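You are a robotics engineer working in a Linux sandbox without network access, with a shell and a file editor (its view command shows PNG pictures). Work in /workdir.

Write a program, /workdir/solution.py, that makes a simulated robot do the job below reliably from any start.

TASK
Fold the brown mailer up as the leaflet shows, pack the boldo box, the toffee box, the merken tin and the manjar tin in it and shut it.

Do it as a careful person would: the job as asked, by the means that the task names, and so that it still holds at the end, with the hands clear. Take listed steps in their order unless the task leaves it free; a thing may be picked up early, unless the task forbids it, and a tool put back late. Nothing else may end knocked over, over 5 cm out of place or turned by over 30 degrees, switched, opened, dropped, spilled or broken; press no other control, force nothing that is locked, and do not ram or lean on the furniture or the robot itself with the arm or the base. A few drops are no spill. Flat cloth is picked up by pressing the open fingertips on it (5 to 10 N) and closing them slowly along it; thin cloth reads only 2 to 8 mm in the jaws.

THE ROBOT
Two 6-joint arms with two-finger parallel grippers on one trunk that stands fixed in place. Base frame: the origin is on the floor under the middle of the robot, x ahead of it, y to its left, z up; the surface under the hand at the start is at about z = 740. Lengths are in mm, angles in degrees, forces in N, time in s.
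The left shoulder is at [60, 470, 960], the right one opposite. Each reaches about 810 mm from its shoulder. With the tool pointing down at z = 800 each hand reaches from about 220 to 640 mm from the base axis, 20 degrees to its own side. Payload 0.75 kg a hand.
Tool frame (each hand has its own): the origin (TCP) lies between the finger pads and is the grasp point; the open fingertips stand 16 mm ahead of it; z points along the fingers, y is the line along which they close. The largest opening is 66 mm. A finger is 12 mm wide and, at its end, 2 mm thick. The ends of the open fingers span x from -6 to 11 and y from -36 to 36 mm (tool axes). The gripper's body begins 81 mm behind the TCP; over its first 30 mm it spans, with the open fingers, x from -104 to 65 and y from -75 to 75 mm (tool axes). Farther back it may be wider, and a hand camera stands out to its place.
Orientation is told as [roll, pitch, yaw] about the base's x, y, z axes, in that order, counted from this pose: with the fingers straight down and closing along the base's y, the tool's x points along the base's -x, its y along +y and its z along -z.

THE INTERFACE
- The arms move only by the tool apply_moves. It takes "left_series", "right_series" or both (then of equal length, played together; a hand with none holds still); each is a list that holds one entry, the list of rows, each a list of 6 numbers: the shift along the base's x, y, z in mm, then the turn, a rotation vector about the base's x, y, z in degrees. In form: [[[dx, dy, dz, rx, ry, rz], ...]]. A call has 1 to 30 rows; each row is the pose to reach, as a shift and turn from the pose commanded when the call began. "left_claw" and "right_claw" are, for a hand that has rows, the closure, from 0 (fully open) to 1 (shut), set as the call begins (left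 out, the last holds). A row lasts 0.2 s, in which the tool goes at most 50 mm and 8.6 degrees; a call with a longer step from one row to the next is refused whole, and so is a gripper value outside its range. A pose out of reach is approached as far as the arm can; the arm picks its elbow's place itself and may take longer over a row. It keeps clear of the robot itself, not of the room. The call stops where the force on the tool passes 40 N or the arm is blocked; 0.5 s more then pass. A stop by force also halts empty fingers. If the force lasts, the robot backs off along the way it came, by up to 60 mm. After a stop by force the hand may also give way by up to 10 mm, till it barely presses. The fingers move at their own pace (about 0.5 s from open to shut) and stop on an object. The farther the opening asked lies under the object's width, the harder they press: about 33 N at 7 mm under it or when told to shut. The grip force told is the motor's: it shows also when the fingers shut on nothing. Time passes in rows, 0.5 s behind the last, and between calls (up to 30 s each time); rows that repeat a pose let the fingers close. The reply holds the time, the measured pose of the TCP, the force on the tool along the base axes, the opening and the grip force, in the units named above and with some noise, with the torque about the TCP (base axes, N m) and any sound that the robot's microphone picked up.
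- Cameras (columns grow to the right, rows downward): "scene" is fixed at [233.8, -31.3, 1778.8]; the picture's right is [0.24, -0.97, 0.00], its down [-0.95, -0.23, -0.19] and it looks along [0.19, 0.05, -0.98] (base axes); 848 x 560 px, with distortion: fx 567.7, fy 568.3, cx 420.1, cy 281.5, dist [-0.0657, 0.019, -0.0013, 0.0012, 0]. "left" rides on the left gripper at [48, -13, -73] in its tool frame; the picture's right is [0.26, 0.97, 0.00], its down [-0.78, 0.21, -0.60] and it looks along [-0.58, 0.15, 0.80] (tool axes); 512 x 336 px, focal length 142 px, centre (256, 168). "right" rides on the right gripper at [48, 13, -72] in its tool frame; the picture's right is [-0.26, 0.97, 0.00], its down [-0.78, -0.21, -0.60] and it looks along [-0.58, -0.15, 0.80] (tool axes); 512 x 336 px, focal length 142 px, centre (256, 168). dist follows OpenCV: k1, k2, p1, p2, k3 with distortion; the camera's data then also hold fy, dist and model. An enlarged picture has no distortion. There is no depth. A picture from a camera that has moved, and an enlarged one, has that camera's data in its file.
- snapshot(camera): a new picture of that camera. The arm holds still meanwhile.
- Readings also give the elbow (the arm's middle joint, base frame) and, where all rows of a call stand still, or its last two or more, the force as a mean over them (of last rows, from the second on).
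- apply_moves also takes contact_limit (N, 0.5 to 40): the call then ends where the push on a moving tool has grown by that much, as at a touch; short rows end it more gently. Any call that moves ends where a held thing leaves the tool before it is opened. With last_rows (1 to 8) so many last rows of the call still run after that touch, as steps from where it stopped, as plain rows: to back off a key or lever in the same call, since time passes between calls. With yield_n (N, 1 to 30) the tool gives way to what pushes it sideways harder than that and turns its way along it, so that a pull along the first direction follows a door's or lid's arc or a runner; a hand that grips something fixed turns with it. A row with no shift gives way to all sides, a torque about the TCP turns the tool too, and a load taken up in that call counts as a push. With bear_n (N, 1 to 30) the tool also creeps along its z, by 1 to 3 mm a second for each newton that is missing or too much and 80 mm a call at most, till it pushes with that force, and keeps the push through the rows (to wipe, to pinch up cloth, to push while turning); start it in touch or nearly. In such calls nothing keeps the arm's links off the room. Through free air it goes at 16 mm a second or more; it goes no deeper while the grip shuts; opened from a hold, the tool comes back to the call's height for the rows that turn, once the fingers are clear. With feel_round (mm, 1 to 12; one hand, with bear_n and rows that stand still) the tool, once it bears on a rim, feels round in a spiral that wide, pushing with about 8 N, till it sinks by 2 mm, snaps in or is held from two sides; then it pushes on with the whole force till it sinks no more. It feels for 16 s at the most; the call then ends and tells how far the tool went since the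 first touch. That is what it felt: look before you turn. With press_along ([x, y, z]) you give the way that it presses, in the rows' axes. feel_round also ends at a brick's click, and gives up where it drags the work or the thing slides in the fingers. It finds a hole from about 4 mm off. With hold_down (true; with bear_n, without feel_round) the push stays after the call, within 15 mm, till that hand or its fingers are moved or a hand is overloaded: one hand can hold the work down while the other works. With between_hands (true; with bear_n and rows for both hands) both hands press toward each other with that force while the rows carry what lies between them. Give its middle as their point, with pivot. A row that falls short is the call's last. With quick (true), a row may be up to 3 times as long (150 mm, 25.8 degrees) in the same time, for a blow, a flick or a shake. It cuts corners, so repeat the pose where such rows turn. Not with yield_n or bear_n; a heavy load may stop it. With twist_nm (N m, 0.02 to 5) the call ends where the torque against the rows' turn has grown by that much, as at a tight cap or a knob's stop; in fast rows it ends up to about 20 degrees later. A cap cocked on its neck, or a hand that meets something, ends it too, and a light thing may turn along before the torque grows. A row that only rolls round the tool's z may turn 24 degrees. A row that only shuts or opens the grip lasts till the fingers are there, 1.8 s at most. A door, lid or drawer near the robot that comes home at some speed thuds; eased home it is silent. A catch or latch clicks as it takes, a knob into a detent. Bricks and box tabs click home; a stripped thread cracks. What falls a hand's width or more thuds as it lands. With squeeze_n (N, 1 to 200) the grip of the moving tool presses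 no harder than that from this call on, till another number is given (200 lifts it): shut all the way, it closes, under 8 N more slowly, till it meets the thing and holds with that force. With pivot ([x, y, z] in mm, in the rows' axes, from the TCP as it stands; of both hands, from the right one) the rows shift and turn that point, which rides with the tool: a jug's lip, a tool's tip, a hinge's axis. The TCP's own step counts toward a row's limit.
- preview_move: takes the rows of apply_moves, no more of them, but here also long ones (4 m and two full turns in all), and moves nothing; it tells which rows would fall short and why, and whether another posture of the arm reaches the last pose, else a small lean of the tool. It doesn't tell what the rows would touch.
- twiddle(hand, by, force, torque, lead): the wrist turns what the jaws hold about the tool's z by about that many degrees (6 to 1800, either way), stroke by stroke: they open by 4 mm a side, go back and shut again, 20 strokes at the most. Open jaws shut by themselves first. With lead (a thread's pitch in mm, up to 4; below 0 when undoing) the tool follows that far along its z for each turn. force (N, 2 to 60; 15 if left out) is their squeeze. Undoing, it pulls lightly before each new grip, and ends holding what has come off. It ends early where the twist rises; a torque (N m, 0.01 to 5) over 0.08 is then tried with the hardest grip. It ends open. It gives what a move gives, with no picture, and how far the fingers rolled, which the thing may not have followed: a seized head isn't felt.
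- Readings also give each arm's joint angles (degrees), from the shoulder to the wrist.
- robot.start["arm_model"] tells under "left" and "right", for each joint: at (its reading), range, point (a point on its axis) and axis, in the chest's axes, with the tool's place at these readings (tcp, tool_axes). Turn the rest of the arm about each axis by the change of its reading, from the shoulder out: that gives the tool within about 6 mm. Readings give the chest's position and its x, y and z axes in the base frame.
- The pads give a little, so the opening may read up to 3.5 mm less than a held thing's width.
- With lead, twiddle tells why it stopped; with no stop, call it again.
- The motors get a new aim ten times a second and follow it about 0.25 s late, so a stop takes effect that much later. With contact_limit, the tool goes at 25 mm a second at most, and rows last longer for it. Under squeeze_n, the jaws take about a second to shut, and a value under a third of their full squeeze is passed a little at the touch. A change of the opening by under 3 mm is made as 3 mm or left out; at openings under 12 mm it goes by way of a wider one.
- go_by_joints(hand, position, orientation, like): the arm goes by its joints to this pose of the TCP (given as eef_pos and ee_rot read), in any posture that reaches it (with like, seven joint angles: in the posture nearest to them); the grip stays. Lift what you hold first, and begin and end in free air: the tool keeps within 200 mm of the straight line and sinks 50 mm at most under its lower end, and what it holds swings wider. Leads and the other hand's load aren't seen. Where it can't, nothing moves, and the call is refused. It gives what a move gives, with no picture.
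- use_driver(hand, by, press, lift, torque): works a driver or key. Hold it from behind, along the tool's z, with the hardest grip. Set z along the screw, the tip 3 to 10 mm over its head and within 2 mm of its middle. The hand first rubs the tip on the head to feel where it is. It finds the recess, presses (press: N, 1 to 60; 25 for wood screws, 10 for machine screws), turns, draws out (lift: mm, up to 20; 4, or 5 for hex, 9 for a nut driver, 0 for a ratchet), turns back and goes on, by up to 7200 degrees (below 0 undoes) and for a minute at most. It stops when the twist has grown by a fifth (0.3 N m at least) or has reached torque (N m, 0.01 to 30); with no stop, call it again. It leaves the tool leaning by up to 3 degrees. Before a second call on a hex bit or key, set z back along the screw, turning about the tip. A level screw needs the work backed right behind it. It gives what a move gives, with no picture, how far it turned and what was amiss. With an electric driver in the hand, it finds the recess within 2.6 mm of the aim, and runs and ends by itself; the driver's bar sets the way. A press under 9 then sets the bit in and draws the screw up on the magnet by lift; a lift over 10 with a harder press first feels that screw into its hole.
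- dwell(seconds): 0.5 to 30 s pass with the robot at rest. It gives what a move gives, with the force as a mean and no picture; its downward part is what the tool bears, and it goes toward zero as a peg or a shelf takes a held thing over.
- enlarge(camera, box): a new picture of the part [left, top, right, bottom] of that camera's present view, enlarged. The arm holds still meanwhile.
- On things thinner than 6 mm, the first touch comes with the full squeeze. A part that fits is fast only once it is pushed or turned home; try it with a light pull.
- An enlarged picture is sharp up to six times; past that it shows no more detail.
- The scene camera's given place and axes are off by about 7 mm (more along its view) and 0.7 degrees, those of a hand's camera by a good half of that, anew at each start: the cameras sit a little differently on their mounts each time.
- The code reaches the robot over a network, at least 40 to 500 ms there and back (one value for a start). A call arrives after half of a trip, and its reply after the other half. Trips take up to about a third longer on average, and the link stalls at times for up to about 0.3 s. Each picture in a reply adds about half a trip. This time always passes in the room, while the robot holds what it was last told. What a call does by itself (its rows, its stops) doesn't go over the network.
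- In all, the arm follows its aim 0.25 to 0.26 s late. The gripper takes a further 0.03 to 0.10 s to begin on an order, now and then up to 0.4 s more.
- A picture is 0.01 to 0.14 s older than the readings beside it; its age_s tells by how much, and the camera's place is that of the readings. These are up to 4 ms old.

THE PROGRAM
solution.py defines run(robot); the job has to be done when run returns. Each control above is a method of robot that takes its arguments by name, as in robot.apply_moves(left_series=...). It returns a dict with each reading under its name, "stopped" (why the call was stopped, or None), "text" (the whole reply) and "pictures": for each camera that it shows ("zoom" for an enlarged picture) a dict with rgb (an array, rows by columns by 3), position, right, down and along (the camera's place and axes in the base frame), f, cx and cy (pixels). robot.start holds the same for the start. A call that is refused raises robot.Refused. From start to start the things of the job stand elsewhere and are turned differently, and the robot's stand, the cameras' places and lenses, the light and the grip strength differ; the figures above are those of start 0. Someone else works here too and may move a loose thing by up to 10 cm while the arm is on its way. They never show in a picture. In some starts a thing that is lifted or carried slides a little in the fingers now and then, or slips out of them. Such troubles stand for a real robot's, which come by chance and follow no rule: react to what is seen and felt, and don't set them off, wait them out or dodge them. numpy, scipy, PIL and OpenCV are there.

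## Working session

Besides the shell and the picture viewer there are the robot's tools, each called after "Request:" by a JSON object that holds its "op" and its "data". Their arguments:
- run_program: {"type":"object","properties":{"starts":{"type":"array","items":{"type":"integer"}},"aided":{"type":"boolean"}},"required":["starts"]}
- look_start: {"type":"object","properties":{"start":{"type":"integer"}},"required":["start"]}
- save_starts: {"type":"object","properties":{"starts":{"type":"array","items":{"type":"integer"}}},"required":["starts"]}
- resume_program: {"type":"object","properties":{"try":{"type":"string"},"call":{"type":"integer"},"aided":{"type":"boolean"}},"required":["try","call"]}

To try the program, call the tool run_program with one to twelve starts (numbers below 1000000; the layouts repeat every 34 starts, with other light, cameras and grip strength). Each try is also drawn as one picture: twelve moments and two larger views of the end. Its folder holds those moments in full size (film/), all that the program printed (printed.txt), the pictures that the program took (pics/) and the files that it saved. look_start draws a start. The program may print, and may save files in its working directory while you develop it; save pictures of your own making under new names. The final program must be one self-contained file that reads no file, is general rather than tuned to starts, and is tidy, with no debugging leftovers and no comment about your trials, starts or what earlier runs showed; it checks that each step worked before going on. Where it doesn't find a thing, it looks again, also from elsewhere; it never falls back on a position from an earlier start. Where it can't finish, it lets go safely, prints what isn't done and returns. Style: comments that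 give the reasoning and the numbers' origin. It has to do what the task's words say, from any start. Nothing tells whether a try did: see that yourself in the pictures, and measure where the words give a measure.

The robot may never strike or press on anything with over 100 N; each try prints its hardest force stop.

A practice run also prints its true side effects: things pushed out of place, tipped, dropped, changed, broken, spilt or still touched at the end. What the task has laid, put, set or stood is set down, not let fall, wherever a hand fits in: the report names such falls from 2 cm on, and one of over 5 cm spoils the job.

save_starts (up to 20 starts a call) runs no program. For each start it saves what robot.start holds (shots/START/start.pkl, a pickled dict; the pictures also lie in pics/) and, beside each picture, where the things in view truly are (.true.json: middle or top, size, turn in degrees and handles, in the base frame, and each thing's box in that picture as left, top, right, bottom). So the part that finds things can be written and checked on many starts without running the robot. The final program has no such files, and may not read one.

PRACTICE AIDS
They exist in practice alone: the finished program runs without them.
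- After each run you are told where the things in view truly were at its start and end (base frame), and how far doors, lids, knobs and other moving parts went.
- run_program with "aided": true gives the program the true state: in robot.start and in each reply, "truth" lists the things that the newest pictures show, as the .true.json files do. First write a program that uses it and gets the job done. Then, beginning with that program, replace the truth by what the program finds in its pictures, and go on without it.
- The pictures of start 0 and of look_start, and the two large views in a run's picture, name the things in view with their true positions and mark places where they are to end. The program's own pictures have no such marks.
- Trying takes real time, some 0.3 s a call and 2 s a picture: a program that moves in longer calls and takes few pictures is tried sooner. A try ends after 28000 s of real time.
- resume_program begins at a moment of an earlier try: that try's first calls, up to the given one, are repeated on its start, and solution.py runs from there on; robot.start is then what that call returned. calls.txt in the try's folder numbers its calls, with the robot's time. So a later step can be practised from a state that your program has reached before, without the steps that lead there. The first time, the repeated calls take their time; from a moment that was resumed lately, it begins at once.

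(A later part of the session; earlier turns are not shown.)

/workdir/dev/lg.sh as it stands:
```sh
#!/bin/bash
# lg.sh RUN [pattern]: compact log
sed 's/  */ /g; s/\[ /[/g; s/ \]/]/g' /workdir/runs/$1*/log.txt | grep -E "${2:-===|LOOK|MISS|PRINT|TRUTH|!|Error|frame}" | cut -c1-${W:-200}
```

Request:
{"op": "run_program", "data": {"starts": [0,23,14,20,5,8], "aided": true}}

```text
start 0: the program ran to its end; ended at 1724 s after 815 calls; force stops 0; side effects: parcel manjar was dropped, not set down; manjar tin was let fall 9 cm into its place; picture: runs/091_start0/film.png
truly, at the start (base frame, mm): brown mailer middle [347.0, 40.0, 741.0], turned -126.0 degrees; boldo box middle [343.0, 378.0, 755.0], turned 150.0 degrees; brown mailer inside top [350.0, 38.0, 743.0], turned -126.0 degrees; toffee box middle [577.0, 122.0, 751.0], turned 4.0 degrees; merken tin middle [473.0, -253.0, 755.0], turned -121.0 degrees; manjar tin middle [618.0, -209.0, 755.0], turned 127.0 degrees; brown mailer right back ear middle [341.0, -111.0, 741.0], turned to 0.0 degrees (shut 90.0, open 0.0); brown mailer right outer wall middle [268.0, -67.0, 741.0], turned to -0.0 degrees (shut 90.0, open 0.0); brown mailer right wall top middle [248.0, -94.0, 741.0], turned to 0.0 degrees (shut 90.0, open 0.0); brown mailer right lid wing middle [417.0, -153.0, 741.0], turned to 0.0 degrees (shut 90.0, open 0.0); brown mailer right inner wall middle [229.0, -120.0, 741.0], turned to 0.0 degrees (shut 90.0, open 0.0); brown mailer back wall middle [416.0, -11.0, 741.0], turned to -0.0 degrees (shut 90.0, open 0.0); brown mailer left front ear middle [352.0, 191.0, 741.0], turned to -0.0 degrees (shut 90.0, open 0.0); brown mailer lid middle [484.0, -61.0, 741.0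], turned to -0.0 degrees (shut 90.0, open 0.0); brown mailer right front ear middle [204.0, -10.0, 741.0], turned to -0.0 degrees (shut 90.0, open 0.0); brown mailer left outer wall middle [425.0, 147.0, 741.0], turned to -0.0 degrees (shut 90.0, open 0.0)
truly, at the end (base frame, mm): brown mailer middle [404.0, -1.0, 741.0], turned -82.0 degrees; boldo box middle [401.0, 53.0, 758.0], turned 7.0 degrees; manjar tin middle [505.0, -338.0, 755.0], turned -91.0 degrees; brown mailer left wall top middle [391.0, 98.0, 801.0], turned to 84.2 degrees (shut 90.0, open 0.0); brown mailer right wall top middle [417.0, -101.0, 801.0], turned to 84.5 degrees (shut 90.0, open 0.0); brown mailer right front ear middle [386.0, -105.0, 770.0], turned to 89.5 degrees (shut 90.0, open 0.0); brown mailer right lid wing middle [417.0, -93.0, 776.0], turned to 89.0 degrees (shut 90.0, open 0.0); brown mailer left lid wing middle [392.0, 90.0, 777.0], turned to 89.0 degrees (shut 90.0, open 0.0); brown mailer left outer wall middle [390.0, 101.0, 771.0], turned to 89.6 degrees (shut 90.0, open 0.0); brown mailer right outer wall middle [418.0, -104.0, 771.0], turned to 89.6 degrees (shut 90.0, open 0.0); brown mailer right inner wall middle [417.0, -97.0, 772.0], turned to 94.7 degrees (shut 90.0, open 0.0); brown mailer left inner wall middle [391.0, 94.0, 772.0], turned to 95.1 degrees (shut 90.0, open 0.0); brown mailer left front ear middle [359.0, 94.0, 770.0], turned to 89.5 degrees (shut 90.0, open 0.0); brown mailer lid middle [404.0, -1.0, 798.0], turned to 91.1 degrees (shut 90.0, open 0.0); brown mailer front wall middle [348.0, -9.0, 771.0], turned to 89.1 degrees (shut 90.0, open 0.0); brown mailer tuck flap middle [351.0, -8.0, 770.0], turned to 88.4 degrees (shut 90.0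, open 0.0)
truly, parts that move: brown mailer right back ear turns from 90 (shut) to 0 (open) degrees: 0 at the start, -1.2 to 137 on the way, 89.5 at the end; brown mailer right outer wall turns from 90 (shut) to 0 (open) degrees: -0 at the start, -0 to 90 on the way, 89.6 at the end; brown mailer right wall top turns from 90 (shut) to 0 (open) degrees: 0 at the start, -0.2 to 136.4 on the way, 84.5 at the end; brown mailer right lid wing turns from 90 (shut) to 0 (open) degrees: 0 at the start, 0 to 144.5 on the way, 89 at the end; brown mailer right inner wall turns from 90 (shut) to 0 (open) degrees: 0 at the start, -1.2 to 108.3 on the way, 94.7 at the end; brown mailer back wall turns from 90 (shut) to 0 (open) degrees: -0 at the start, -0 to 137.5 on the way, 91.3 at the end; brown mailer left front ear turns from 90 (shut) to 0 (open) degrees: -0 at the start, -0.6 to 132.8 on the way, 89.5 at the end; brown mailer lid turns from 90 (shut) to 0 (open) degrees: -0 at the start, -2.1 to 91.1 on the way, 91.1 at the end
The mailer is folded, packed and shut.

start 23: the program ran to its end; ended at 1265 s after 537 calls; force stops 1, the hardest at 42 N; side effects: none; picture: runs/091_start23/film.png
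truly, at the start (base frame, mm): brown mailer middle [358.0, -11.0, 741.0], turned -96.0 degrees; boldo box middle [606.0, 305.0, 755.0], turned 84.0 degrees; brown mailer inside top [362.0, -12.0, 743.0], turned -96.0 degrees; toffee box middle [384.0, 352.0, 751.0], turned 166.0 degrees; merken tin middle [440.0, -312.0, 755.0], turned -35.0 degrees; manjar tin middle [524.0, -247.0, 755.0], turned -176.0 degrees; brown mailer left inner wall middle [379.0, 186.0, 741.0], turned to 0.0 degrees (shut 90.0, open 0.0); brown mailer right outer wall middle [343.0, -143.0, 741.0], turned to -0.0 degrees (shut 90.0, open 0.0); brown mailer left wall top middle [376.0, 154.0, 741.0], turned to 0.0 degrees (shut 90.0, open 0.0); brown mailer right wall top middle [340.0, -176.0, 741.0], turned to 0.0 degrees (shut 90.0, open 0.0); brown mailer right front ear middle [260.0, -126.0, 741.0], turned to -0.0 degrees (shut 90.0, open 0.0); brown mailer left outer wall middle [372.0, 121.0, 741.0], turned to -0.0 degrees (shut 90.0, open 0.0); brown mailer right inner wall middle [336.0, -208.0, 741.0], turned to 0.0 degrees (shut 90.0, open 0.0); brown mailer right back ear middle [428.0, -145.0, 741.0], turned to 0.0 degrees (shut 90.0, open 0.0); brown mailer left front ear middle [287.0, 122.0, 741.0], turned to -0.0 degrees (shut 90.0, open 0.0); brown mailer left back ear middle [455.0, 104.0, 741.0], turned to 0.0 degrees (shut 90.0, open 0.0)
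truly, at the end (base frame, mm): brown mailer middle [389.0, 8.0, 741.0], turned -89.0 degrees; boldo box middle [532.0, 462.0, 755.0], turned 84.0 degrees; brown mailer inside top [393.0, 8.0, 743.0], turned -89.0 degrees; toffee box middle [477.0, 376.0, 751.0], turned 163.0 degrees; merken tin middle [575.0, -447.0, 755.0], turned -32.0 degrees; manjar tin middle [483.0, -388.0, 755.0], turned -176.0 degrees; brown mailer left lid wing middle [476.0, 123.0, 852.0], turned to 0.1 degrees (shut 90.0, open 0.0); brown mailer right lid wing middle [478.0, -104.0, 852.0], turned to 0.0 degrees (shut 90.0, open 0.0); brown mailer left front ear middle [348.0, 113.0, 774.0], turned to 77.7 degrees (shut 90.0, open 0.0); brown mailer tuck flap middle [499.0, 10.0, 929.0], turned to -0.0 degrees (shut 90.0, open 0.0); brown mailer left back ear middle [428.0, 112.0, 775.0], turned to 82.4 degrees (shut 90.0, open 0.0); brown mailer right front ear middle [351.0, -97.0, 774.0], turned to 77.3 degrees (shut 90.0, open 0.0); brown mailer right back ear middle [431.0, -95.0, 775.0], turned to 80.0 degrees (shut 90.0, open 0.0); brown mailer left wall top middle [387.0, 174.0, 742.0], turned to -0.7 degrees (shut 90.0, open 0.0); brown mailer left inner wall middle [386.0, 206.0, 742.0], turned to -0.7 degrees (shut 90.0, open 0.0); brown mailer lid middle [477.0, 9.0, 851.0], turned to -0.1 degrees (shut 90.0, open 0.0)
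truly, parts that move: brown mailer left inner wall turns from 90 (shut) to 0 (open) degrees: 0 at the start, -0.9 to 0.6 on the way, -0.7 at the end; brown mailer right outer wall turns from 90 (shut) to 0 (open) degrees: -0 at the start, -0 to 0.6 on the way, 0.1 at the end; brown mailer left wall top turns from 90 (shut) to 0 (open) degrees: 0 at the start, -1 to 0.8 on the way, -0.7 at the end; brown mailer right wall top turns from 90 (shut) to 0 (open) degrees: 0 at the start, -0.5 to 0 on the way, -0.1 at the end; brown mailer right front ear turns from 90 (shut) to 0 (open) degrees: -0 at the start, -1.3 to 130.3 on the way, 77.3 at the end; brown mailer left outer wall turns from 90 (shut) to 0 (open) degrees: -0 at the start, -0.6 to 1.6 on the way, 0.7 at the end; brown mailer right inner wall turns from 90 (shut) to 0 (open) degrees: 0 at the start, 0 to 0.6 on the way, 0.1 at the end; brown mailer right back ear turns from 90 (shut) to 0 (open) degrees: 0 at the start, -1.2 to 134.5 on the way, 80 at the end
toffee box: the move was stopped: stopped in row 5 (left hand): the held thing left the tool; the commanded pose is now the measured one
merken tin: the move was stopped: stopped in row 5 (right hand): the held thing left the tool; the commanded pose is now the measured one
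moving the mailer: the move was stopped: stopped in row 1 (left hand): the force on the tool passed its limit at 42 N (the readings are from after the stop); the commanded pose is now the measured one; looking again
Not done: the left wall, and all after it (folding the left inner wall did not work in 4 tries).

start 14: the program ran to its end; ended at 259 s after 180 calls; force stops 0; side effects: none; picture: runs/091_start14/film.png
truly, at the start (base frame, mm): brown mailer middle [333.0, 17.0, 741.0], turned -104.0 degrees; boldo box middle [327.0, 416.0, 755.0], turned 42.0 degrees; brown mailer inside top [337.0, 16.0, 743.0], turned -104.0 degrees; toffee box middle [390.0, 308.0, 751.0], turned 103.0 degrees; merken tin middle [424.0, -280.0, 755.0], turned 101.0 degrees; manjar tin middle [530.0, -280.0, 755.0], turned 155.0 degrees; brown mailer left front ear middle [282.0, 159.0, 741.0], turned to -0.0 degrees (shut 90.0, open 0.0); brown mailer left outer wall middle [366.0, 146.0, 741.0], turned to -0.0 degrees (shut 90.0, open 0.0); brown mailer left wall top middle [374.0, 178.0, 741.0], turned to 0.0 degrees (shut 90.0, open 0.0); brown mailer left inner wall middle [382.0, 209.0, 741.0], turned to 0.0 degrees (shut 90.0, open 0.0); brown mailer right outer wall middle [300.0, -111.0, 741.0], turned to -0.0 degrees (shut 90.0, open 0.0); brown mailer right front ear middle [220.0, -82.0, 741.0], turned to -0.0 degrees (shut 90.0, open 0.0); brown mailer front wall middle [250.0, 39.0, 741.0], turned to 0.0 degrees (shut 90.0, open 0.0); brown mailer right wall top middle [292.0, -143.0, 741.0], turned to 0.0 degrees (shut 90.0, open 0.0); brown mailer left back ear middle [446.0, 117.0, 741.0], turned to 0.0 degrees (shut 90.0, open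 0.0); brown mailer right inner wall middle [284.0, -174.0, 741.0], turned to 0.0 degrees (shut 90.0, open 0.0)
truly, at the end (base frame, mm): brown mailer middle [343.0, 28.0, 742.0], turned -103.0 degrees; boldo box middle [534.0, 450.0, 755.0], turned 42.0 degrees; brown mailer inside top [346.0, 27.0, 743.0], turned -103.0 degrees; toffee box middle [479.0, 366.0, 751.0], turned 103.0 degrees; merken tin middle [572.0, -457.0, 755.0], turned 100.0 degrees; manjar tin middle [477.0, -398.0, 755.0], turned 155.0 degrees; brown mailer left wall top middle [381.0, 190.0, 742.0], turned to -0.1 degrees (shut 90.0, open 0.0); brown mailer left outer wall middle [373.0, 158.0, 742.0], turned to 0.0 degrees (shut 90.0, open 0.0); brown mailer left front ear middle [289.0, 169.0, 742.0], turned to 0.0 degrees (shut 90.0, open 0.0); brown mailer left inner wall middle [389.0, 221.0, 742.0], turned to 0.1 degrees (shut 90.0, open 0.0); brown mailer right inner wall middle [297.0, -164.0, 742.0], turned to 0.1 degrees (shut 90.0, open 0.0); brown mailer right wall top middle [304.0, -133.0, 742.0], turned to -0.1 degrees (shut 90.0, open 0.0); brown mailer right outer wall middle [312.0, -101.0, 742.0], turned to 0.0 degrees (shut 90.0, open 0.0); brown mailer right back ear middle [396.0, -113.0, 742.0], turned to 0.0 degrees (shut 90.0, open 0.0); brown mailer left back ear middle [454.0, 130.0, 742.0], turned to 0.1 degrees (shut 90.0, open 0.0); brown mailer front wall middle [259.0, 48.0, 742.0], turned to 0.0 degrees (shut 90.0, open 0.0)
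truly, parts that move: brown mailer left front ear turns from 90 (shut) to 0 (open) degrees: -0 at the start, -0 to -0 on the way, 0 at the end; brown mailer left outer wall turns from 90 (shut) to 0 (open) degrees: -0 at the start, -0 to -0 on the way, 0 at the end; brown mailer left wall top turns from 90 (shut) to 0 (open) degrees: 0 at the start, -0.1 to 0 on the way, -0.1 at the end; brown mailer left inner wall turns from 90 (shut) to 0 (open) degrees: 0 at the start, 0 to 0.1 on the way, 0.1 at the end; brown mailer right outer wall turns from 90 (shut) to 0 (open) degrees: -0 at the start, -0 to -0 on the way, 0 at the end; brown mailer right front ear turns from 90 (shut) to 0 (open) degrees: -0 at the start, -0 to -0 on the way, 0 at the end; brown mailer front wall turns from 90 (shut) to 0 (open) degrees: 0 at the start, 0 to 0 on the way, 0 at the end; brown mailer right wall top turns from 90 (shut) to 0 (open) degrees: 0 at the start, -0.5 to 0 on the way, -0.1 at the end
Not done: making room, and all after it (moving the mailer did not work in 4 tries).

start 20: the program ran to its end; ended at 1838 s after 913 calls; force stops 0; side effects: none; picture: runs/091_start20/film.png
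truly, at the start (base frame, mm): brown mailer middle [313.0, 2.0, 741.0], turned -90.0 degrees; boldo box middle [413.0, 261.0, 755.0], turned -174.0 degrees; brown mailer inside top [317.0, 2.0, 743.0], turned -90.0 degrees; toffee box middle [558.0, 157.0, 751.0], turned 59.0 degrees; merken tin middle [308.0, -301.0, 755.0], turned -153.0 degrees; manjar tin middle [527.0, -396.0, 755.0], turned -165.0 degrees; brown mailer left outer wall middle [312.0, 135.0, 741.0], turned to -0.0 degrees (shut 90.0, open 0.0); brown mailer left back ear middle [397.0, 128.0, 741.0], turned to 0.0 degrees (shut 90.0, open 0.0); brown mailer left wall top middle [312.0, 168.0, 741.0], turned to 0.0 degrees (shut 90.0, open 0.0); brown mailer left inner wall middle [311.0, 200.0, 741.0], turned to 0.0 degrees (shut 90.0, open 0.0); brown mailer left front ear middle [227.0, 127.0, 741.0], turned to -0.0 degrees (shut 90.0, open 0.0); brown mailer back wall middle [399.0, 3.0, 741.0], turned to -0.0 degrees (shut 90.0, open 0.0); brown mailer front wall middle [227.0, 2.0, 741.0], turned to 0.0 degrees (shut 90.0, open 0.0); brown mailer left lid wing middle [483.0, 117.0, 741.0], turned to 0.0 degrees (shut 90.0, open 0.0); brown mailer right inner wall middle [314.0, -196.0, 741.0], turned to 0.0 degrees (shut 90.0, open 0.0); brown mailer right wall top middle [314.0, -164.0, 741.0], turned to 0.0 degrees (shut 90.0, open 0.0)
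truly, at the end (base frame, mm): brown mailer middle [478.0, 69.0, 741.0], turned -60.0 degrees; boldo box middle [453.0, 122.0, 758.0], turned -152.0 degrees; manjar tin middle [513.0, 32.0, 758.0], turned -105.0 degrees; brown mailer left lid wing middle [429.0, 148.0, 810.0], turned to 88.1 degrees (shut 90.0, open 0.0); brown mailer left wall top middle [429.0, 156.0, 801.0], turned to 84.0 degrees (shut 90.0, open 0.0); brown mailer tuck flap middle [427.0, 40.0, 839.0], turned to 70.3 degrees (shut 90.0, open 0.0); brown mailer lid middle [485.0, 73.0, 828.0], turned to 58.4 degrees (shut 90.0, open 0.0); brown mailer left outer wall middle [427.0, 159.0, 771.0], turned to 89.6 degrees (shut 90.0, open 0.0); brown mailer left front ear middle [402.0, 141.0, 769.0], turned to 89.5 degrees (shut 90.0, open 0.0); brown mailer left inner wall middle [431.0, 153.0, 772.0], turned to 95.3 degrees (shut 90.0, open 0.0); brown mailer front wall middle [430.0, 41.0, 771.0], turned to 90.9 degrees (shut 90.0, open 0.0); brown mailer back wall middle [527.0, 97.0, 771.0], turned to 91.3 degrees (shut 90.0, open 0.0); brown mailer right lid wing middle [521.0, -13.0, 810.0], turned to 87.9 degrees (shut 90.0, open 0.0); brown mailer right wall top middle [528.0, -18.0, 800.0], turned to 94.7 degrees (shut 90.0, open 0.0); brown mailer right front ear middle [501.0, -33.0, 769.0], turned to 89.5 degrees (shut 90.0, open 0.0); brown mailer right outer wall middle [530.0, -21.0, 771.0], turned to 89.6 degrees (shut 90.0, open 0.0)
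truly, parts that move: brown mailer left outer wall turns from 90 (shut) to 0 (open) degrees: -0 at the start, -0.8 to 90.4 on the way, 89.6 at the end; brown mailer left back ear turns from 90 (shut) to 0 (open) degrees: 0 at the start, -1.3 to 138.8 on the way, 89.5 at the end; brown mailer left wall top turns from 90 (shut) to 0 (open) degrees: 0 at the start, -0.2 to 135.4 on the way, 84 at the end; brown mailer left inner wall turns from 90 (shut) to 0 (open) degrees: 0 at the start, -0.9 to 107.8 on the way, 95.3 at the end; brown mailer left front ear turns from 90 (shut) to 0 (open) degrees: -0 at the start, -0.3 to 134.8 on the way, 89.5 at the end; brown mailer back wall turns from 90 (shut) to 0 (open) degrees: -0 at the start, -0 to 137.3 on the way, 91.3 at the end; brown mailer front wall turns from 90 (shut) to 0 (open) degrees: 0 at the start, -0.1 to 137 on the way, 90.9 at the end; brown mailer left lid wing turns from 90 (shut) to 0 (open) degrees: 0 at the start, 0 to 143 on the way, 88.1 at the end
Not done: shutting the lid, and all after it (moving the mailer did not work in 4 tries).

start 5: the program ran to its end; ended at 1569 s after 727 calls; force stops 0; side effects: none; picture: runs/091_start5/film.png
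truly, at the start (base frame, mm): brown mailer middle [282.0, 135.0, 741.0], turned -108.0 degrees; boldo box middle [504.0, 330.0, 755.0], turned 119.0 degrees; brown mailer inside top [285.0, 134.0, 743.0], turned -108.0 degrees; toffee box middle [590.0, 232.0, 751.0], turned 79.0 degrees; merken tin middle [277.0, -277.0, 755.0], turned 27.0 degrees; manjar tin middle [467.0, -241.0, 755.0], turned -31.0 degrees; brown mailer left back ear middle [401.0, 227.0, 741.0], turned to 0.0 degrees (shut 90.0, open 0.0); brown mailer left outer wall middle [323.0, 261.0, 741.0], turned to -0.0 degrees (shut 90.0, open 0.0); brown mailer back wall middle [363.0, 108.0, 741.0], turned to -0.0 degrees (shut 90.0, open 0.0); brown mailer left wall top middle [333.0, 293.0, 741.0], turned to 0.0 degrees (shut 90.0, open 0.0); brown mailer right back ear middle [323.0, -10.0, 741.0], turned to 0.0 degrees (shut 90.0, open 0.0); brown mailer right lid wing middle [409.0, -26.0, 741.0], turned to 0.0 degrees (shut 90.0, open 0.0); brown mailer left lid wing middle [480.0, 190.0, 741.0], turned to 0.0 degrees (shut 90.0, open 0.0); brown mailer left inner wall middle [343.0, 323.0, 741.0], turned to 0.0 degrees (shut 90.0, open 0.0); brown mailer right inner wall middle [220.0, -54.0, 741.0], turned to 0.0 degrees (shut 90.0, open 0.0); brown mailer right wall top middle [230.0, -23.0, 741.0], turned to 0.0 degrees (shut 90.0, open 0.0)
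truly, at the end (base frame, mm): brown mailer middle [393.0, 3.0, 741.0], turned -91.0 degrees; boldo box middle [568.0, 372.0, 755.0], turned 120.0 degrees; brown mailer inside top [397.0, 3.0, 743.0], turned -91.0 degrees; toffee box middle [479.0, 431.0, 751.0], turned 79.0 degrees; merken tin middle [538.0, -455.0, 755.0], turned 28.0 degrees; brown mailer left lid wing middle [454.0, 115.0, 856.0], turned to 0.0 degrees (shut 90.0, open 0.0); brown mailer right lid wing middle [448.0, -112.0, 856.0], turned to 0.0 degrees (shut 90.0, open 0.0); brown mailer left wall top middle [396.0, 103.0, 801.0], turned to 88.4 degrees (shut 90.0, open 0.0); brown mailer right wall top middle [391.0, -98.0, 801.0], turned to 87.7 degrees (shut 90.0, open 0.0); brown mailer tuck flap middle [452.0, 1.0, 936.0], turned to -0.0 degrees (shut 90.0, open 0.0); brown mailer left outer wall middle [396.0, 106.0, 771.0], turned to 89.6 degrees (shut 90.0, open 0.0); brown mailer left front ear middle [364.0, 103.0, 770.0], turned to 89.5 degrees (shut 90.0, open 0.0); brown mailer left inner wall middle [396.0, 100.0, 772.0], turned to 92.0 degrees (shut 90.0, open 0.0); brown mailer right outer wall middle [391.0, -101.0, 771.0], turned to 89.6 degrees (shut 90.0, open 0.0); brown mailer right inner wall middle [391.0, -94.0, 772.0], turned to 92.4 degrees (shut 90.0, open 0.0); brown mailer right front ear middle [359.0, -97.0, 770.0], turned to 89.5 degrees (shut 90.0, open 0.0)
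truly, parts that move: brown mailer left back ear turns from 90 (shut) to 0 (open) degrees: 0 at the start, -1.3 to 137.4 on the way, 89.5 at the end; brown mailer left outer wall turns from 90 (shut) to 0 (open) degrees: -0 at the start, -0.7 to 90.3 on the way, 89.6 at the end; brown mailer back wall turns from 90 (shut) to 0 (open) degrees: -0 at the start, -0 to 137.2 on the way, 89.6 at the end; brown mailer left wall top turns from 90 (shut) to 0 (open) degrees: 0 at the start, -0.4 to 135.7 on the way, 88.4 at the end; brown mailer right back ear turns from 90 (shut) to 0 (open) degrees: 0 at the start, -1.2 to 136 on the way, 89.5 at the end; brown mailer right lid wing turns from 90 (shut) to 0 (open) degrees: 0 at the start, 0 to 0.1 on the way, 0 at the end; brown mailer left lid wing turns from 90 (shut) to 0 (open) degrees: 0 at the start, 0 to 0.1 on the way, 0 at the end; brown mailer left inner wall turns from 90 (shut) to 0 (open) degrees: 0 at the start, -1.5 to 108.3 on the way, 92 at the end
Not done: the right wall, and all after it (latching the right wall did not work in 4 tries).

start 8: the program ran to its end; ended at 14 s after 10 calls; force stops 0; side effects: none; picture: runs/091_start8/film.png
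truly, at the start (base frame, mm): brown mailer middle [260.0, 106.0, 741.0], turned -109.0 degrees; boldo box middle [420.0, 282.0, 755.0], turned -74.0 degrees; brown mailer inside top [264.0, 104.0, 743.0], turned -109.0 degrees; toffee box middle [504.0, 256.0, 751.0], turned 103.0 degrees; merken tin middle [377.0, -177.0, 755.0], turned 17.0 degrees; manjar tin middle [544.0, -110.0, 755.0], turned -55.0 degrees; brown mailer right lid wing middle [384.0, -58.0, 741.0], turned to 0.0 degrees (shut 90.0, open 0.0); brown mailer right back ear middle [299.0, -40.0, 741.0], turned to 0.0 degrees (shut 90.0, open 0.0); brown mailer lid middle [421.0, 49.0, 741.0], turned to -0.0 degrees (shut 90.0, open 0.0); brown mailer back wall middle [342.0, 77.0, 741.0], turned to -0.0 degrees (shut 90.0, open 0.0); brown mailer right outer wall middle [216.0, -20.0, 741.0], turned to -0.0 degrees (shut 90.0, open 0.0); brown mailer right wall top middle [206.0, -51.0, 741.0], turned to 0.0 degrees (shut 90.0, open 0.0); brown mailer right inner wall middle [195.0, -81.0, 741.0], turned to 0.0 degrees (shut 90.0, open 0.0); brown mailer tuck flap middle [498.0, 23.0, 741.0], turned to -0.0 degrees (shut 90.0, open 0.0); brown mailer left inner wall middle [326.0, 293.0, 741.0], turned to 0.0 degrees (shut 90.0, open 0.0); brown mailer left back ear middle [382.0, 196.0, 741.0], turned to 0.0 degrees (shut 90.0, open 0.0)
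truly, at the end (base frame, mm): brown mailer middle [260.0, 106.0, 741.0], turned -109.0 degrees; boldo box middle [420.0, 282.0, 755.0], turned -74.0 degrees; brown mailer inside top [264.0, 104.0, 743.0], turned -109.0 degrees; toffee box middle [504.0, 256.0, 751.0], turned 103.0 degrees; merken tin middle [377.0, -177.0, 755.0], turned 17.0 degrees; manjar tin middle [544.0, -110.0, 755.0], turned -55.0 degrees; brown mailer left inner wall middle [326.0, 293.0, 741.0], turned to 0.0 degrees (shut 90.0, open 0.0); brown mailer left wall top middle [315.0, 262.0, 741.0], turned to 0.0 degrees (shut 90.0, open 0.0); brown mailer left outer wall middle [305.0, 231.0, 741.0], turned to -0.0 degrees (shut 90.0, open 0.0); brown mailer left front ear middle [222.0, 252.0, 741.0], turned to -0.0 degrees (shut 90.0, open 0.0); brown mailer left back ear middle [382.0, 196.0, 741.0], turned to 0.0 degrees (shut 90.0, open 0.0)
truly, parts that move: brown mailer right lid wing turns from 90 (shut) to 0 (open) degrees: 0 at the start, 0 to 0 on the way, 0 at the end; brown mailer right back ear turns from 90 (shut) to 0 (open) degrees: 0 at the start, 0 to 0 on the way, 0 at the end; brown mailer lid turns from 90 (shut) to 0 (open) degrees: -0 at the start, -0 to -0 on the way, -0 at the end; brown mailer back wall turns from 90 (shut) to 0 (open) degrees: -0 at the start, -0 to -0 on the way, -0 at the end; brown mailer right outer wall turns from 90 (shut) to 0 (open) degrees: -0 at the start, -0 to -0 on the way, -0 at the end; brown mailer right wall top turns from 90 (shut) to 0 (open) degrees: 0 at the start, 0 to 0 on the way, 0 at the end; brown mailer right inner wall turns from 90 (shut) to 0 (open) degrees: 0 at the start, 0 to 0 on the way, 0 at the end; brown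 mailer tuck flap turns from 90 (shut) to 0 (open) degrees: -0 at the start, -0 to -0 on the way, -0 at the end
Not done: making room, and all after it (the flat mailer is not to be seen).
The hands could not be drawn back.
```

```bash
cd /workdir; W=210 dev/lg.sh 091_start0 '.' | sed -n '/=== packing the manjar/,/=== the left wing/p' | sed 's/Lfear=[0-9]* Lbear=[0-9]* //; s/Rfear=[0-9]* Rbear=[0-9]* *//; s/array//g'
```

```text
=== packing the manjar tin: call 660, t 0, real 964
[663] pick:1028 r [79.1 -364.4 85.4] e [0.4 -0.8 -0.6] F [2 2 6] w66 
[664] GOOD manjar tin hand (([477.3, -365. , 755.]), 159, (0, 1, 2)) miss 1.5 true [481.2 -368.3 755.] 128 tilt 0 
 USING TRUTH
[665] pick:1038 r [79.4 -367.5 47.3] e [-0.5 -0.6 -0.7] F [0 -1 4] w66 
[666] pick:1039 r [80.3 -367.3 16.2] e [0.4 -0.4 0.2] F [0 1 5] w66 
[667] pick:1041 r [80.6 -367.2 15.5] e [0.7 -0.3 -0.5] F [-4 -2 8] w49 
[668] pack:1108 r [23.3 -49.8 51.4] e [-0.8 -4.8 -3.4] F [-5 -7 3] w49 
[669] pack:1109 r [25.5 -40.6 57.7] e [1.6 4.4 2.9] F [-4 -6 -3] w49 
[670] pack:1109 r [24.9 -46.8 54.1] e [0.9 -1.8 -0.7] F [10 15 -7] w49 
[671] pack:1109 r [24.5 -46.1 55.2] e [0.5 -1.1 0.4] F [0 -1 -9] w49 
[672] set_down:1064 r [33.7 -42.1 37.7] e [9.7 2.7 18.9] F [0 -3 18] w49 
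[673] set_down:1066 r [31.4 -38. 39.2] e [-2.3 4.1 1.5] F [-3 -3 -8] w57 
[674] set_down:1067 r [21.5 -41.9 92.5] e [-2.4 3.2 -1.3] F [10 16 -7] w57 
[675] pack:1112 r [-17. -182.1 113.9] e [-1.9 2.9 -0.1] F [8 11 -5] w57 
[680] LOOK true tilt 0 [408. -3.8] 0.3 f=91 b=89 Lout=90 Ltop=84 Lin=95 Rout=90 Rtop=84 Rin=95
[680] LOOK seen [407.3 -3.7] 0.1 f=94 b=90 lid=-2 Lout=90 Ltop=82 Lin=96 Rout=90 Rtop=80 Rin=97 (share 0.84, 0.8 s)
 MISS [-0.7 0.1] -0.1 f+3 Lfear-4 Lbear-5 Rbear-4 Rtop-4
=== packing the merken tin: call 680, t 0, real 984
[683] pick:1028 r [130.9 -448.9 87.9] e [-0.8 2.8 1.9] F [2 0 4] w66 
[684] GOOD merken tin hand (([539.7, -462.5, 755.]), 128, (0, 1, 2)) miss 1.6 true [542.6 -464.4 755.] -120 tilt 0 
[685] pick:1038 r [130.6 -459. 48.8] e [-0.7 0.2 0.8] F [2 -1 3] w66 
[686] pick:1039 r [131.5 -457.7 15.8] e [0.1 1.4 -0.2] F [2 1 4] w66 
[687] pick:1041 r [131. -457.8 14.9] e [-0.4 1.3 -1.1] F [-1 0 6] w41 
[688] pack:1108 r [-28. -46.7 53.] e [-2. 0.3 -1.8] F [0 2 3] w41 
[689] pack:1109 r [-24.9 -47.7 55.] e [1.1 -0.7 0.2] F [-10 -13 2] w41 
[690] pack:1109 r [-25.5 -48.1 53.4] e [0.5 -1.1 -1.4] F [13 16 -5] w41 
[691] pack:1109 r [-27.1 -47.7 55.8] e [-1.1 -0.7 1.] F [-10 -12 0] w41 
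[692] set_down:1064 r [-27. -46.4 19.3] e [-1. 0.6 0.5] F [-3 -4 9] w41 
[693] set_down:1066 r [-24. -42.6 23.7] e [3. 3.8 4.4] F [-1 -2 -6] w46 
[694] set_down:1067 r [-24.5 -44.3 93.8] e [1.5 2.7 0.] F [1 0 -8] w46 
[695] pack:1112 r [-12.4 -184.8 112.7] e [2.6 0.3 -1.3] F [11 10 -3] w46 
[700] LOOK true tilt 0 [408. -3.8] 0.3 f=91 b=89 Lout=90 Ltop=84 Lin=95 Rout=90 Rtop=84 Rin=95
[700] LOOK seen [407. -3.2] 0.2 f=94 b=90 lid=-2 Lout=90 Ltop=82 Lin=96 Rout=90 Rtop=81 Rin=97 (share 0.96, 0.8 s)
 MISS [-1. 0.6] -0.1 f+3 Lfear-4 Lbear-5 Rfear-4 Rbear-4 Rtop-3
=== the left wing: call 700, t 0, real 1005
```

View /workdir/runs/091_start0/film.png

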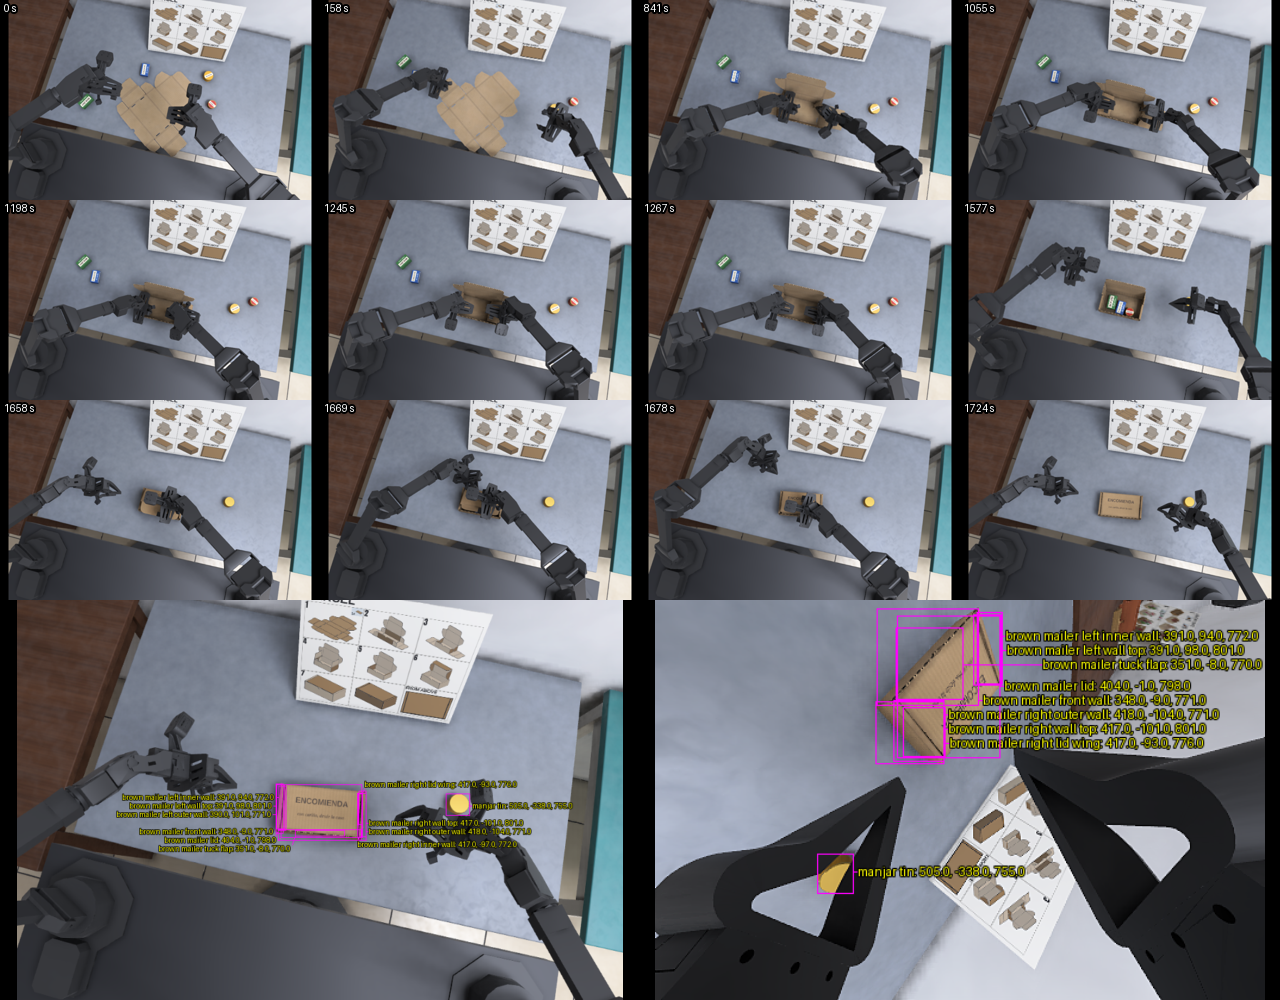

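```bash
cd /workdir; cat > dev/l2.sh <<'EOF'
#!/bin/bash
# l2.sh RUN from to [regex]
W=${W:-170} /workdir/dev/lg.sh $1 '.' | sed -n "/=== .*$2/,/=== .*$3/p" | sed 's/[LR][fb]ear=[0-9]* *//g; s/array//g' | grep -E "${4:-.}"
EOF
chmod +x dev/l2.sh; dev/l2.sh 091_start23 'left wall' end 'lift_edge' | head -16;  echo; dev/l2.sh 091_start14 'making' end 'drag|LOOK true|calibrated' | head -32; echo; cat runs/091_start8/log.txt | cut -c1-200
```

```text
[448] lift_edge:1208 l [-18.4 196.8 48.2] e [-3.4 1.6 1.3] F [2 -1 3] w66 
[449] lift_edge:1209 l [-17.8 196.6 15.3] e [-2.8 1.4 -1.6] F [-4 2 4] w66 
[450] lift_edge:1210 l [-12.1 191.5 6.6] e [2.9 -0.7 -0.3] F [-7 9 4] w66 
[451] lift_edge:1212 l [-11.7 191. 7.3] e [3.3 -1.2 0.4] F [-4 11 -7] w66 
[452] lift_edge:1213 l [-13. 153.7 63.5] e [2. -3.9 -0.5] F [-9 7 1] w66 
[453] lift_edge:1214 l [-13.3 195.4 40.4] e [1.7 -3.5 2.] F [11 -8 -6] w66 
[472] lift_edge:1208 l [-15.6 196.1 44.5] e [-0.6 0.9 -2.3] F [3 -1 4] w66 
[473] lift_edge:1209 l [-15.6 195.7 16.8] e [-0.6 0.5 -0.1] F [-2 1 4] w66 
[474] lift_edge:1210 l [-12.2 191.5 6.4] e [2.8 -0.7 -0.5] F [-7 10 10] w66 
[475] lift_edge:1212 l [-12.2 191.1 7.] e [2.8 -1.1 0.1] F [-4 10 -7] w66 
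[476] lift_edge:1213 l [-15.4 154.5 62.1] e [-0.3 -3.1 -2.] F [-9 7 2] w66 
[477] lift_edge:1214 l [-13.1 197. 39.] e [1.9 -1.9 0.6] F [11 -8 -6] w66 
[496] lift_edge:1208 l [-14.4 194.8 46.] e [0.6 -0.4 -0.8] F [2 -2 4] w66 
[497] lift_edge:1209 l [-15.7 196. 17.] e [-0.7 0.7 0.1] F [2 -1 5] w66 
[498] lift_edge:1210 l [-15.9 193.8 6.2] e [-0.9 1.5 -0.7] F [-8 11 6] w66 
[499] lift_edge:1212 l [-15. 192.7 6.8] e [0. 0.5 -0.1] F [1 8 -8] w66 

 calibrated left [0.8 2.1 5.9 6.7 16.2] foot [-8.5 -10.6 -11.4 -0.2 0.7 0.5]
 calibrated left [1.2 1.3 4.1 2.3 5.6] foot [-7.1 -11.1 -9.6 -0.7 0. 0.4]
 calibrated right [0.6 0.3 0.6 1.2 0.3] foot [-3.7 -6.9 -1. 0.4 0. -0.2]
 calibrated right [0.5 0.2 0.4 0.7 0.2] foot [-3.1 -6.7 -1.1 0.4 0.1 -0.2]
[98] LOOK true tilt 0 [336.5 15.6] -14.6 
[101] drag:1158 l [0.1 179.2 12.1] e [0.4 1.1 -2.9] F [2 0 5] w0 
[104] drag:1158 r [1. -177.1 14.5] e [1.2 0.6 -0.5] F [1 1 6] w0 
[105] drag:1159 l [-5.5 178.7 -2.4] e [-5.1 2. -7.2] F [1 -1 3] w0 r [0.6 -178.2 3.7] e [0.5 -0.3 -1.1] F [2 2 19] w0 
[106] drag:1160 l [-78. 179.7 -2.4] e [-10.2 2.9 -7.2] F [8 -6 -8] w0 r [8.4 -169.5 3.7] e [-1.1 -1. -1.1] F [-12 -10 18] w0 
[107] drag:1165 l [-70. 178.4 -2.8] e [-10.9 2. -7.6] F [-7 5 3] w0 r [10.2 -167. 3.6] e [0.4 0.2 -1.2] F [-11 -10 18] w0 
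[108] drag:1166 l [-74.9 206.1 88.2] e [1. -1.9 1.] F [0 0 -8] w0 r [17.2 -196.7 91.1] e [0.4 -0.5 -2.6] F [9 8 -6] w0 
[115] LOOK true tilt 0 [349.2 25.] -14.5 
[118] LOOK true tilt 0 [349.2 25.] -14.5 
[121] drag:1158 l [0.3 176.4 16.7] e [-0.2 -1.7 1.7] F [2 -2 4] w0 
[124] drag:1158 r [0.9 -178.1 11.7] e [0.9 -0.4 -3.3] F [2 2 4] w0 
[125] drag:1159 l [-6.8 183. -4.9] e [-5.4 6.6 -9.7] F [1 0 3] w0 r [0.5 -180.5 3.8] e [-0.1 -2.5 -1.] F [0 1 10] w0 
[126] drag:1160 l [-88.5 168. -4.1] e [-9.6 2.2 -8.9] F [9 -7 -8] w0 r [-0.8 -181.7 3.9] e [0.5 -2.6 -0.9] F [2 1 0] w0 
[127] drag:1165 l [-82.2 168. -3.9] e [-11.1 2.4 -8.7] F [-7 6 4] w0 r [-0.8 -181.7 3.6] e [0.9 -4.6 -1.2] F [-7 -11 14] w0 
[128] drag:1165 l [-79.2 168.4 -3.8] e [-11. 2.5 -8.6] F [-8 5 2] w0 r [-0.7 -181.7 3.6] e [1.4 -6.7 -1.2] F [-6 -11 13] w0 
[129] drag:1166 l [-85.4 198.7 83.9] e [0.5 1. -2.3] F [0 0 -8] w0 r [7.1 -211.6 95.1] e [1.1 -0.9 1.5] F [9 9 -6] w0 
[136] LOOK true tilt 0 [347.5 25.3] -14.3 
[139] LOOK true tilt 0 [347.5 25.3] -14.3 
[142] drag:1158 l [-0.2 179.5 15.3] e [0.2 1.5 0.3] F [2 -2 4] w0 
[145] drag:1158 r [0.9 -177.4 16.2] e [1. 0.4 1.2] F [2 1 4] w0 
[146] drag:1159 l [-7.8 180.8 -5.6] e [-6.9 4.6 -10.4] F [-1 0 5] w0 r [-0.3 -178.9 3.6] e [-0.5 -0.8 -1.2] F [-2 0 13] w0 
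[147] drag:1160 l [-85.8 166.6 -3.5] e [-10.2 1.5 -8.3] F [8 -6 -7] w0 r [-1.3 -181. 3.9] e [-1. -0.5 -0.9] F [5 8 2] w0 
[148] drag:1165 l [-79.2 167. -4.4] e [-11.9 1.4 -9.2] F [-7 5 4] w0 r [-1.3 -181.1 3.8] e [-1.8 -1. -1.] F [-6 -6 14] w0 
[149] drag:1165 l [-76.4 167.4 -4.5] e [-12.1 1.3 -9.3] F [-8 6 2] w0 r [-1.3 -181.1 3.8] e [-2.6 -1.5 -1.] F [-6 -7 14] w0 
[150] drag:1166 l [-81.7 198.1 85.3] e [1.4 1.1 -0.2] F [0 0 -8] w0 r [3.2 -211.5 93.9] e [-2.1 -0.5 0.2] F [7 8 -5] w0 
[157] LOOK true tilt 0 [343.7 23.5] -13.5 
[160] LOOK true tilt 0 [343.7 23.5] -13.5 
[163] drag:1158 l [-2.4 178.8 13.5] e [-2.1 1.3 -1.5] F [2 -2 5] w0 

=== making room: call 0, t 0, real 0
PRINT Not done: making room, and all after it (the flat mailer is not to be seen).
PRINT The hands could not be drawn back.
```

```bash
cd /workdir; W=230 dev/l2.sh 091_start5 'left wall' end 'latch:14[3-5]|LOOK true|!|===' | sed 's/ tilt 0//; s/f=[0-9]* b=[0-9]* //' | head -56
```

```text
=== the left wall: call 413, t 0, real 607
[437] LOOK true [388.7 -3.3] -0.7 Ltop=80 Lin=2 
[463] LOOK true [388.6 -3.4] -0.7 Lout=27 Ltop=80 
[475] latch:1430 l [-33.9 129.9 36.5] e [1.1 1.7 0.1] F [-8 6 8] w44 | [388.7 -3.5] -0.6 Lout=30 Ltop=116 Lin=4 
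[477] latch:1431 l [-34.1 88.3 57.1] e [0.9 0.7 0.2] F [-8 10 3] w44 | [388.9 -3.6] -0.5 lid=-2 Lout=86 Ltop=82 Lin=2 
[479] latch:1432 l [-35.2 80.9 45.8] e [-0.3 -3.1 2.4] F [-10 12 4] w44 | [388.8 -3.4] -0.5 lid=-2 Lout=90 Ltop=99 Lin=11 
[481] latch:1432 l [-35.4 81.5 44.5] e [-0.4 -2.5 1.2] F [-1 0 5] w44 | [388.8 -3.3] -0.5 lid=-2 Lout=90 Ltop=99 Lin=12 
[483] latch:1432 l [-35.5 82.3 44.1] e [-0.5 -1.7 0.8] F [1 -3 4] w44 | [388.8 -3.4] -0.5 lid=-2 Lout=90 Ltop=99 Lin=14 
[485] latch:1432 l [-35.3 82.9 43.3] e [-0.3 -1.1 -0.] F [1 -5 4] w44 | [388.8 -3.3] -0.5 lid=-2 Lout=90 Ltop=99 Lin=15 
[487] latch:1433 l [-34.3 82.8 29.5] e [0.6 -2.3 2.1] F [-9 9 4] w40 | [388.9 -3.2] -0.5 lid=-2 Lout=90 Ltop=99 Lin=35 
[489] latch:1434 l [-35.6 85. 16.5] e [-0.6 -2.8 2.5] F [-11 11 5] w35 | [388.9 -4.2] -0.4 Lout=90 Ltop=99 Lin=52 
[491] latch:1434 l [-35.8 85.3 14.8] e [-0.8 -2.5 0.8] F [3 -4 5] w35 | [388.9 -4.1] -0.4 Lout=90 Ltop=99 Lin=53 
[493] latch:1435 l [-35.4 89.2 14.9] e [-0.4 -3.6 0.8] F [4 -6 -7] w25 | [389.4 -4.5] -0.6 Lout=89 Ltop=95 Lin=66 
[495] latch:1436 l [-34.6 97.1 18.2] e [0.4 -3.2 4.] F [3 -4 -4] w8 | [389.7 -4.4] -0.7 Lout=90 Ltop=72 Lin=108 
[497] latch:1439 l [-34.3 97.3 17.3] e [0.7 -3. 3.1] F [2 -4 18] w8 | [389.7 -4.3] -0.7 Lout=90 Ltop=76 Lin=105 
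 ![498] heard: click, click
[499] latch:1439 l [-34.2 97.3 16.7] e [0.8 -3. 2.5] F [-2 0 20] w8 | [389.7 -4.2] -0.6 Lout=90 Ltop=80 Lin=100 
[501] latch:1441 l [-34.3 95.9 18.3] e [-0.2 -1.4 1.6] F [3 -3 -6] w24 | [389.7 -4.1] -0.6 Lout=90 Ltop=81 Lin=99 
[503] latch:1442 l [-54.5 115.5 118.3] e [-0.2 -0.3 -0.] F [12 -10 -3] w24 | [389.7 -3.9] -0.6 Lout=90 Ltop=80 Lin=99 
[505] latch:1447 r [0.7 -183.8 109.4] e [-1.3 1.2 -1.6] F [8 5 -6] w35 | [390. -2.9] -0.5 lid=-2 Lout=90 Ltop=80 Lin=99 
[512] LOOK true [389.8 -2.8] -0.6 Lout=90 Ltop=80 Lin=99 
=== the right wall: call 512, t 0, real 787
[536] LOOK true [392.3 -2.] 0.3 Lout=90 Ltop=81 Lin=98 Rtop=82 Rin=2
[562] LOOK true [391.7 -2.6] -0.0 Lout=90 Ltop=81 Lin=98 Rout=29 Rtop=81
[573] latch:1430 r [-33.2 -131.4 36.3] e [1.8 -2.8 0.8] F [-8 -6 7] w44 | [390.1 -0.6] -0.3 Lout=90 Ltop=82 Lin=99 Rout=36 Rtop=115 Rin=3
[575] latch:1431 r [-34.5 -88.9 57.8] e [0.5 -1.4 0.9] F [-8 -9 4] w44 | [390. -0.6] -0.4 Lout=90 Ltop=82 Lin=99 Rout=85 Rtop=83 Rin=2
[577] latch:1432 r [-35.6 -82.8 47.5] e [-0.6 1.2 4.2] F [-9 -10 6] w44 | [390. -0.6] -0.4 Lout=90 Ltop=82 Lin=99 Rout=85 Rtop=91 Rin=23
[579] latch:1432 r [-35.3 -82.5 46.8] e [-0.3 1.5 3.4] F [-5 -5 6] w44 | [390. -0.6] -0.4 Lout=90 Ltop=82 Lin=99 Rout=86 Rtop=90 Rin=24
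[581] latch:1432 r [-35.4 -82.8 46.4] e [-0.4 1.2 3.] F [0 1 5] w44 | [390. -0.6] -0.4 Lout=90 Ltop=82 Lin=99 Rout=86 Rtop=90 Rin=25
[583] latch:1432 r [-35.5 -83. 46.1] e [-0.5 1.1 2.7] F [1 3 6] w44 | [390. -0.6] -0.4 Lout=90 Ltop=82 Lin=99 Rout=86 Rtop=90 Rin=25
[585] latch:1433 r [-35.6 -84.3 30.4] e [-0.6 0.8 3.1] F [-10 -8 4] w41 | [390. -0.6] -0.4 Lout=90 Ltop=82 Lin=99 Rout=89 Rtop=98 Rin=39
[587] latch:1434 r [-35.3 -87.3 16.6] e [-0.3 0.5 2.6] F [-10 -10 4] w35 | [390. -0.6] -0.4 Lout=90 Ltop=82 Lin=99 Rout=89 Rtop=99 Rin=56
[589] latch:1434 r [-36.1 -88.9 13.5] e [-1.1 -1.1 -0.5] F [3 3 5] w35 | [390. -0.6] -0.4 Lout=90 Ltop=82 Lin=99 Rout=89 Rtop=99 Rin=61
 ![590] stopped in row 4 (right hand): the held thing left the tool; the commanded pose is now the measured one
[592] latch:1435 r [-34.5 -90.5 21.5] e [0.5 2.3 7.4] F [7 8 -7] w24 | [389.1 -1.] -0.4 Lout=90 Ltop=82 Lin=98 Rout=89 Rtop=83 Rin=84
[594] latch:1436 r [-33.2 -95.5 24.] e [1.8 4.8 9.8] F [12 13 -6] w8 | [390. 0.5] 0.1 Lout=90 Ltop=83 Lin=98 Rout=90 Rtop=73 Rin=107
[596] latch:1439 r [-33.8 -95.6 23.2] e [1.1 4.7 8.9] F [-1 1 13] w8 | [389.6 0.2] -0.1 Lout=90 Ltop=83 Lin=98 Rout=90 Rtop=73 Rin=107
[598] latch:1439 r [-33.8 -95.7 23.2] e [1.1 4.6 8.9] F [5 6 17] w8 | [389.6 -0.] -0.0 Lout=90 Ltop=83 Lin=98 Rout=90 Rtop=74 Rin=106
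[600] latch:1439 r [-33.8 -95.8 23.] e [1.2 4.5 8.7] F [8 9 22] w8 | [389.6 -0.2] -0.1 Lout=90 Ltop=83 Lin=98 Rout=90 Rtop=76 Rin=105
[602] latch:1439 r [-33.9 -95.8 22.7] e [1.1 4.5 8.4] F [-1 2 25] w8 | [389.6 -0.2] -0.1 Lout=90 Ltop=83 Lin=98 Rout=90 Rtop=79 Rin=101
 ![603] heard: click, click
[604] latch:1441 r [-29.3 -90.9 32.3] e [4.6 4.9 9.6] F [1 1 -8] w24 | [389.6 -0.2] -0.1 Lout=90 Ltop=83 Lin=97 Rout=90 Rtop=82 Rin=97
[606] latch:1442 r [-47.4 -107.8 141.] e [1.9 3.1 8.7] F [11 10 -2] w24 | [389.6 -0.3] -0.1 Lout=90 Ltop=83 Lin=97 Rout=90 Rtop=82 Rin=97
[616] LOOK true [394.6 -4.2] -0.1 Lout=90 Ltop=83 Lin=96 Rout=90 Rtop=82 Rin=97
[627] latch:1434 r [-34.1 -87.9 13.8] e [0.9 -0.1 -0.2] F [-12 -12 3] w34 | [394.6 -2.1] -0.1 Lout=90 Ltop=84 Lin=97 Rout=90 Rtop=82 Rin=97
[629] latch:1435 r [-34.6 -91.5 14.1] e [0.4 1.3 0.] F [13 13 -6] w24 | [394.6 -2.1] -0.1 Lout=90 Ltop=84 Lin=97 Rout=90 Rtop=83 Rin=97
[631] latch:1436 r [-35.4 -95.5 15.6] e [-0.3 4.8 1.4] F [12 15 0] w8 | [394.5 -1.9] -0.7 Lout=90 Ltop=84 Lin=96 Rout=90 Rtop=84 Rin=97
[633] latch:1439 r [-35.8 -95.7 14.6] e [-0.8 4.6 0.3] F [-5 -2 13] w8 | [394.3 -2.3] -0.6 Lout=90 Ltop=84 Lin=96 Rout=90 Rtop=84 Rin=97
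[635] latch:1439 r [-35.8 -95.8 14.5] e [-0.8 4.5 0.3] F [-4 -2 18] w8 | [394.2 -2.5] -0.5 Lout=90 Ltop=84 Lin=96 Rout=90 Rtop=84 Rin=97
[637] latch:1439 r [-35.7 -95.9 14.5] e [-0.7 4.4 0.3] F [0 4 23] w8 | [394.1 -2.6] -0.4 Lout=90 Ltop=85 Lin=96 Rout=90 Rtop=84 Rin=96
[639] latch:1439 r [-35.6 -96. 14.5] e [-0.6 4.3 0.2] F [-1 1 26] w8 | [394.1 -2.6] -0.4 Lout=90 Ltop=85 Lin=96 Rout=90 Rtop=84 Rin=96
[641] latch:1441 r [-35.9 -94.5 14.2] e [-0.2 1.5 -0.2] F [1 1 -7] w24 | [394.1 -2.6] -0.4 Lout=90 Ltop=85 Lin=96 Rout=90 Rtop=84 Rin=95
[643] latch:1442 r [-55.4 -114.7 113.1] e [0.5 -0.3 -1.2] F [12 10 -2] w24 | [394. -2.5] -0.5 Lout=90 Ltop=85 Lin=96 Rout=90 Rtop=84 Rin=95
[653] LOOK true [396. -3.7] -0.4 Lout=90 Ltop=85 Lin=95 Rout=90 Rtop=84 Rin=95
[664] latch:1434 r [-32.9 -87.5 14.2] e [2.1 0.3 0.2] F [-11 -11 3] w34 | [394.6 0.5] -0.1 Lout=90 Ltop=86 Lin=95 Rout=90 Rtop=84 Rin=95
[666] latch:1435 r [-33.9 -90.6 14.5] e [1.1 2.2 0.4] F [14 13 -7] w24 | [394.6 0.5] -0.1 Lout=90 Ltop=86 Lin=95 Rout=90 Rtop=84 Rin=95
```

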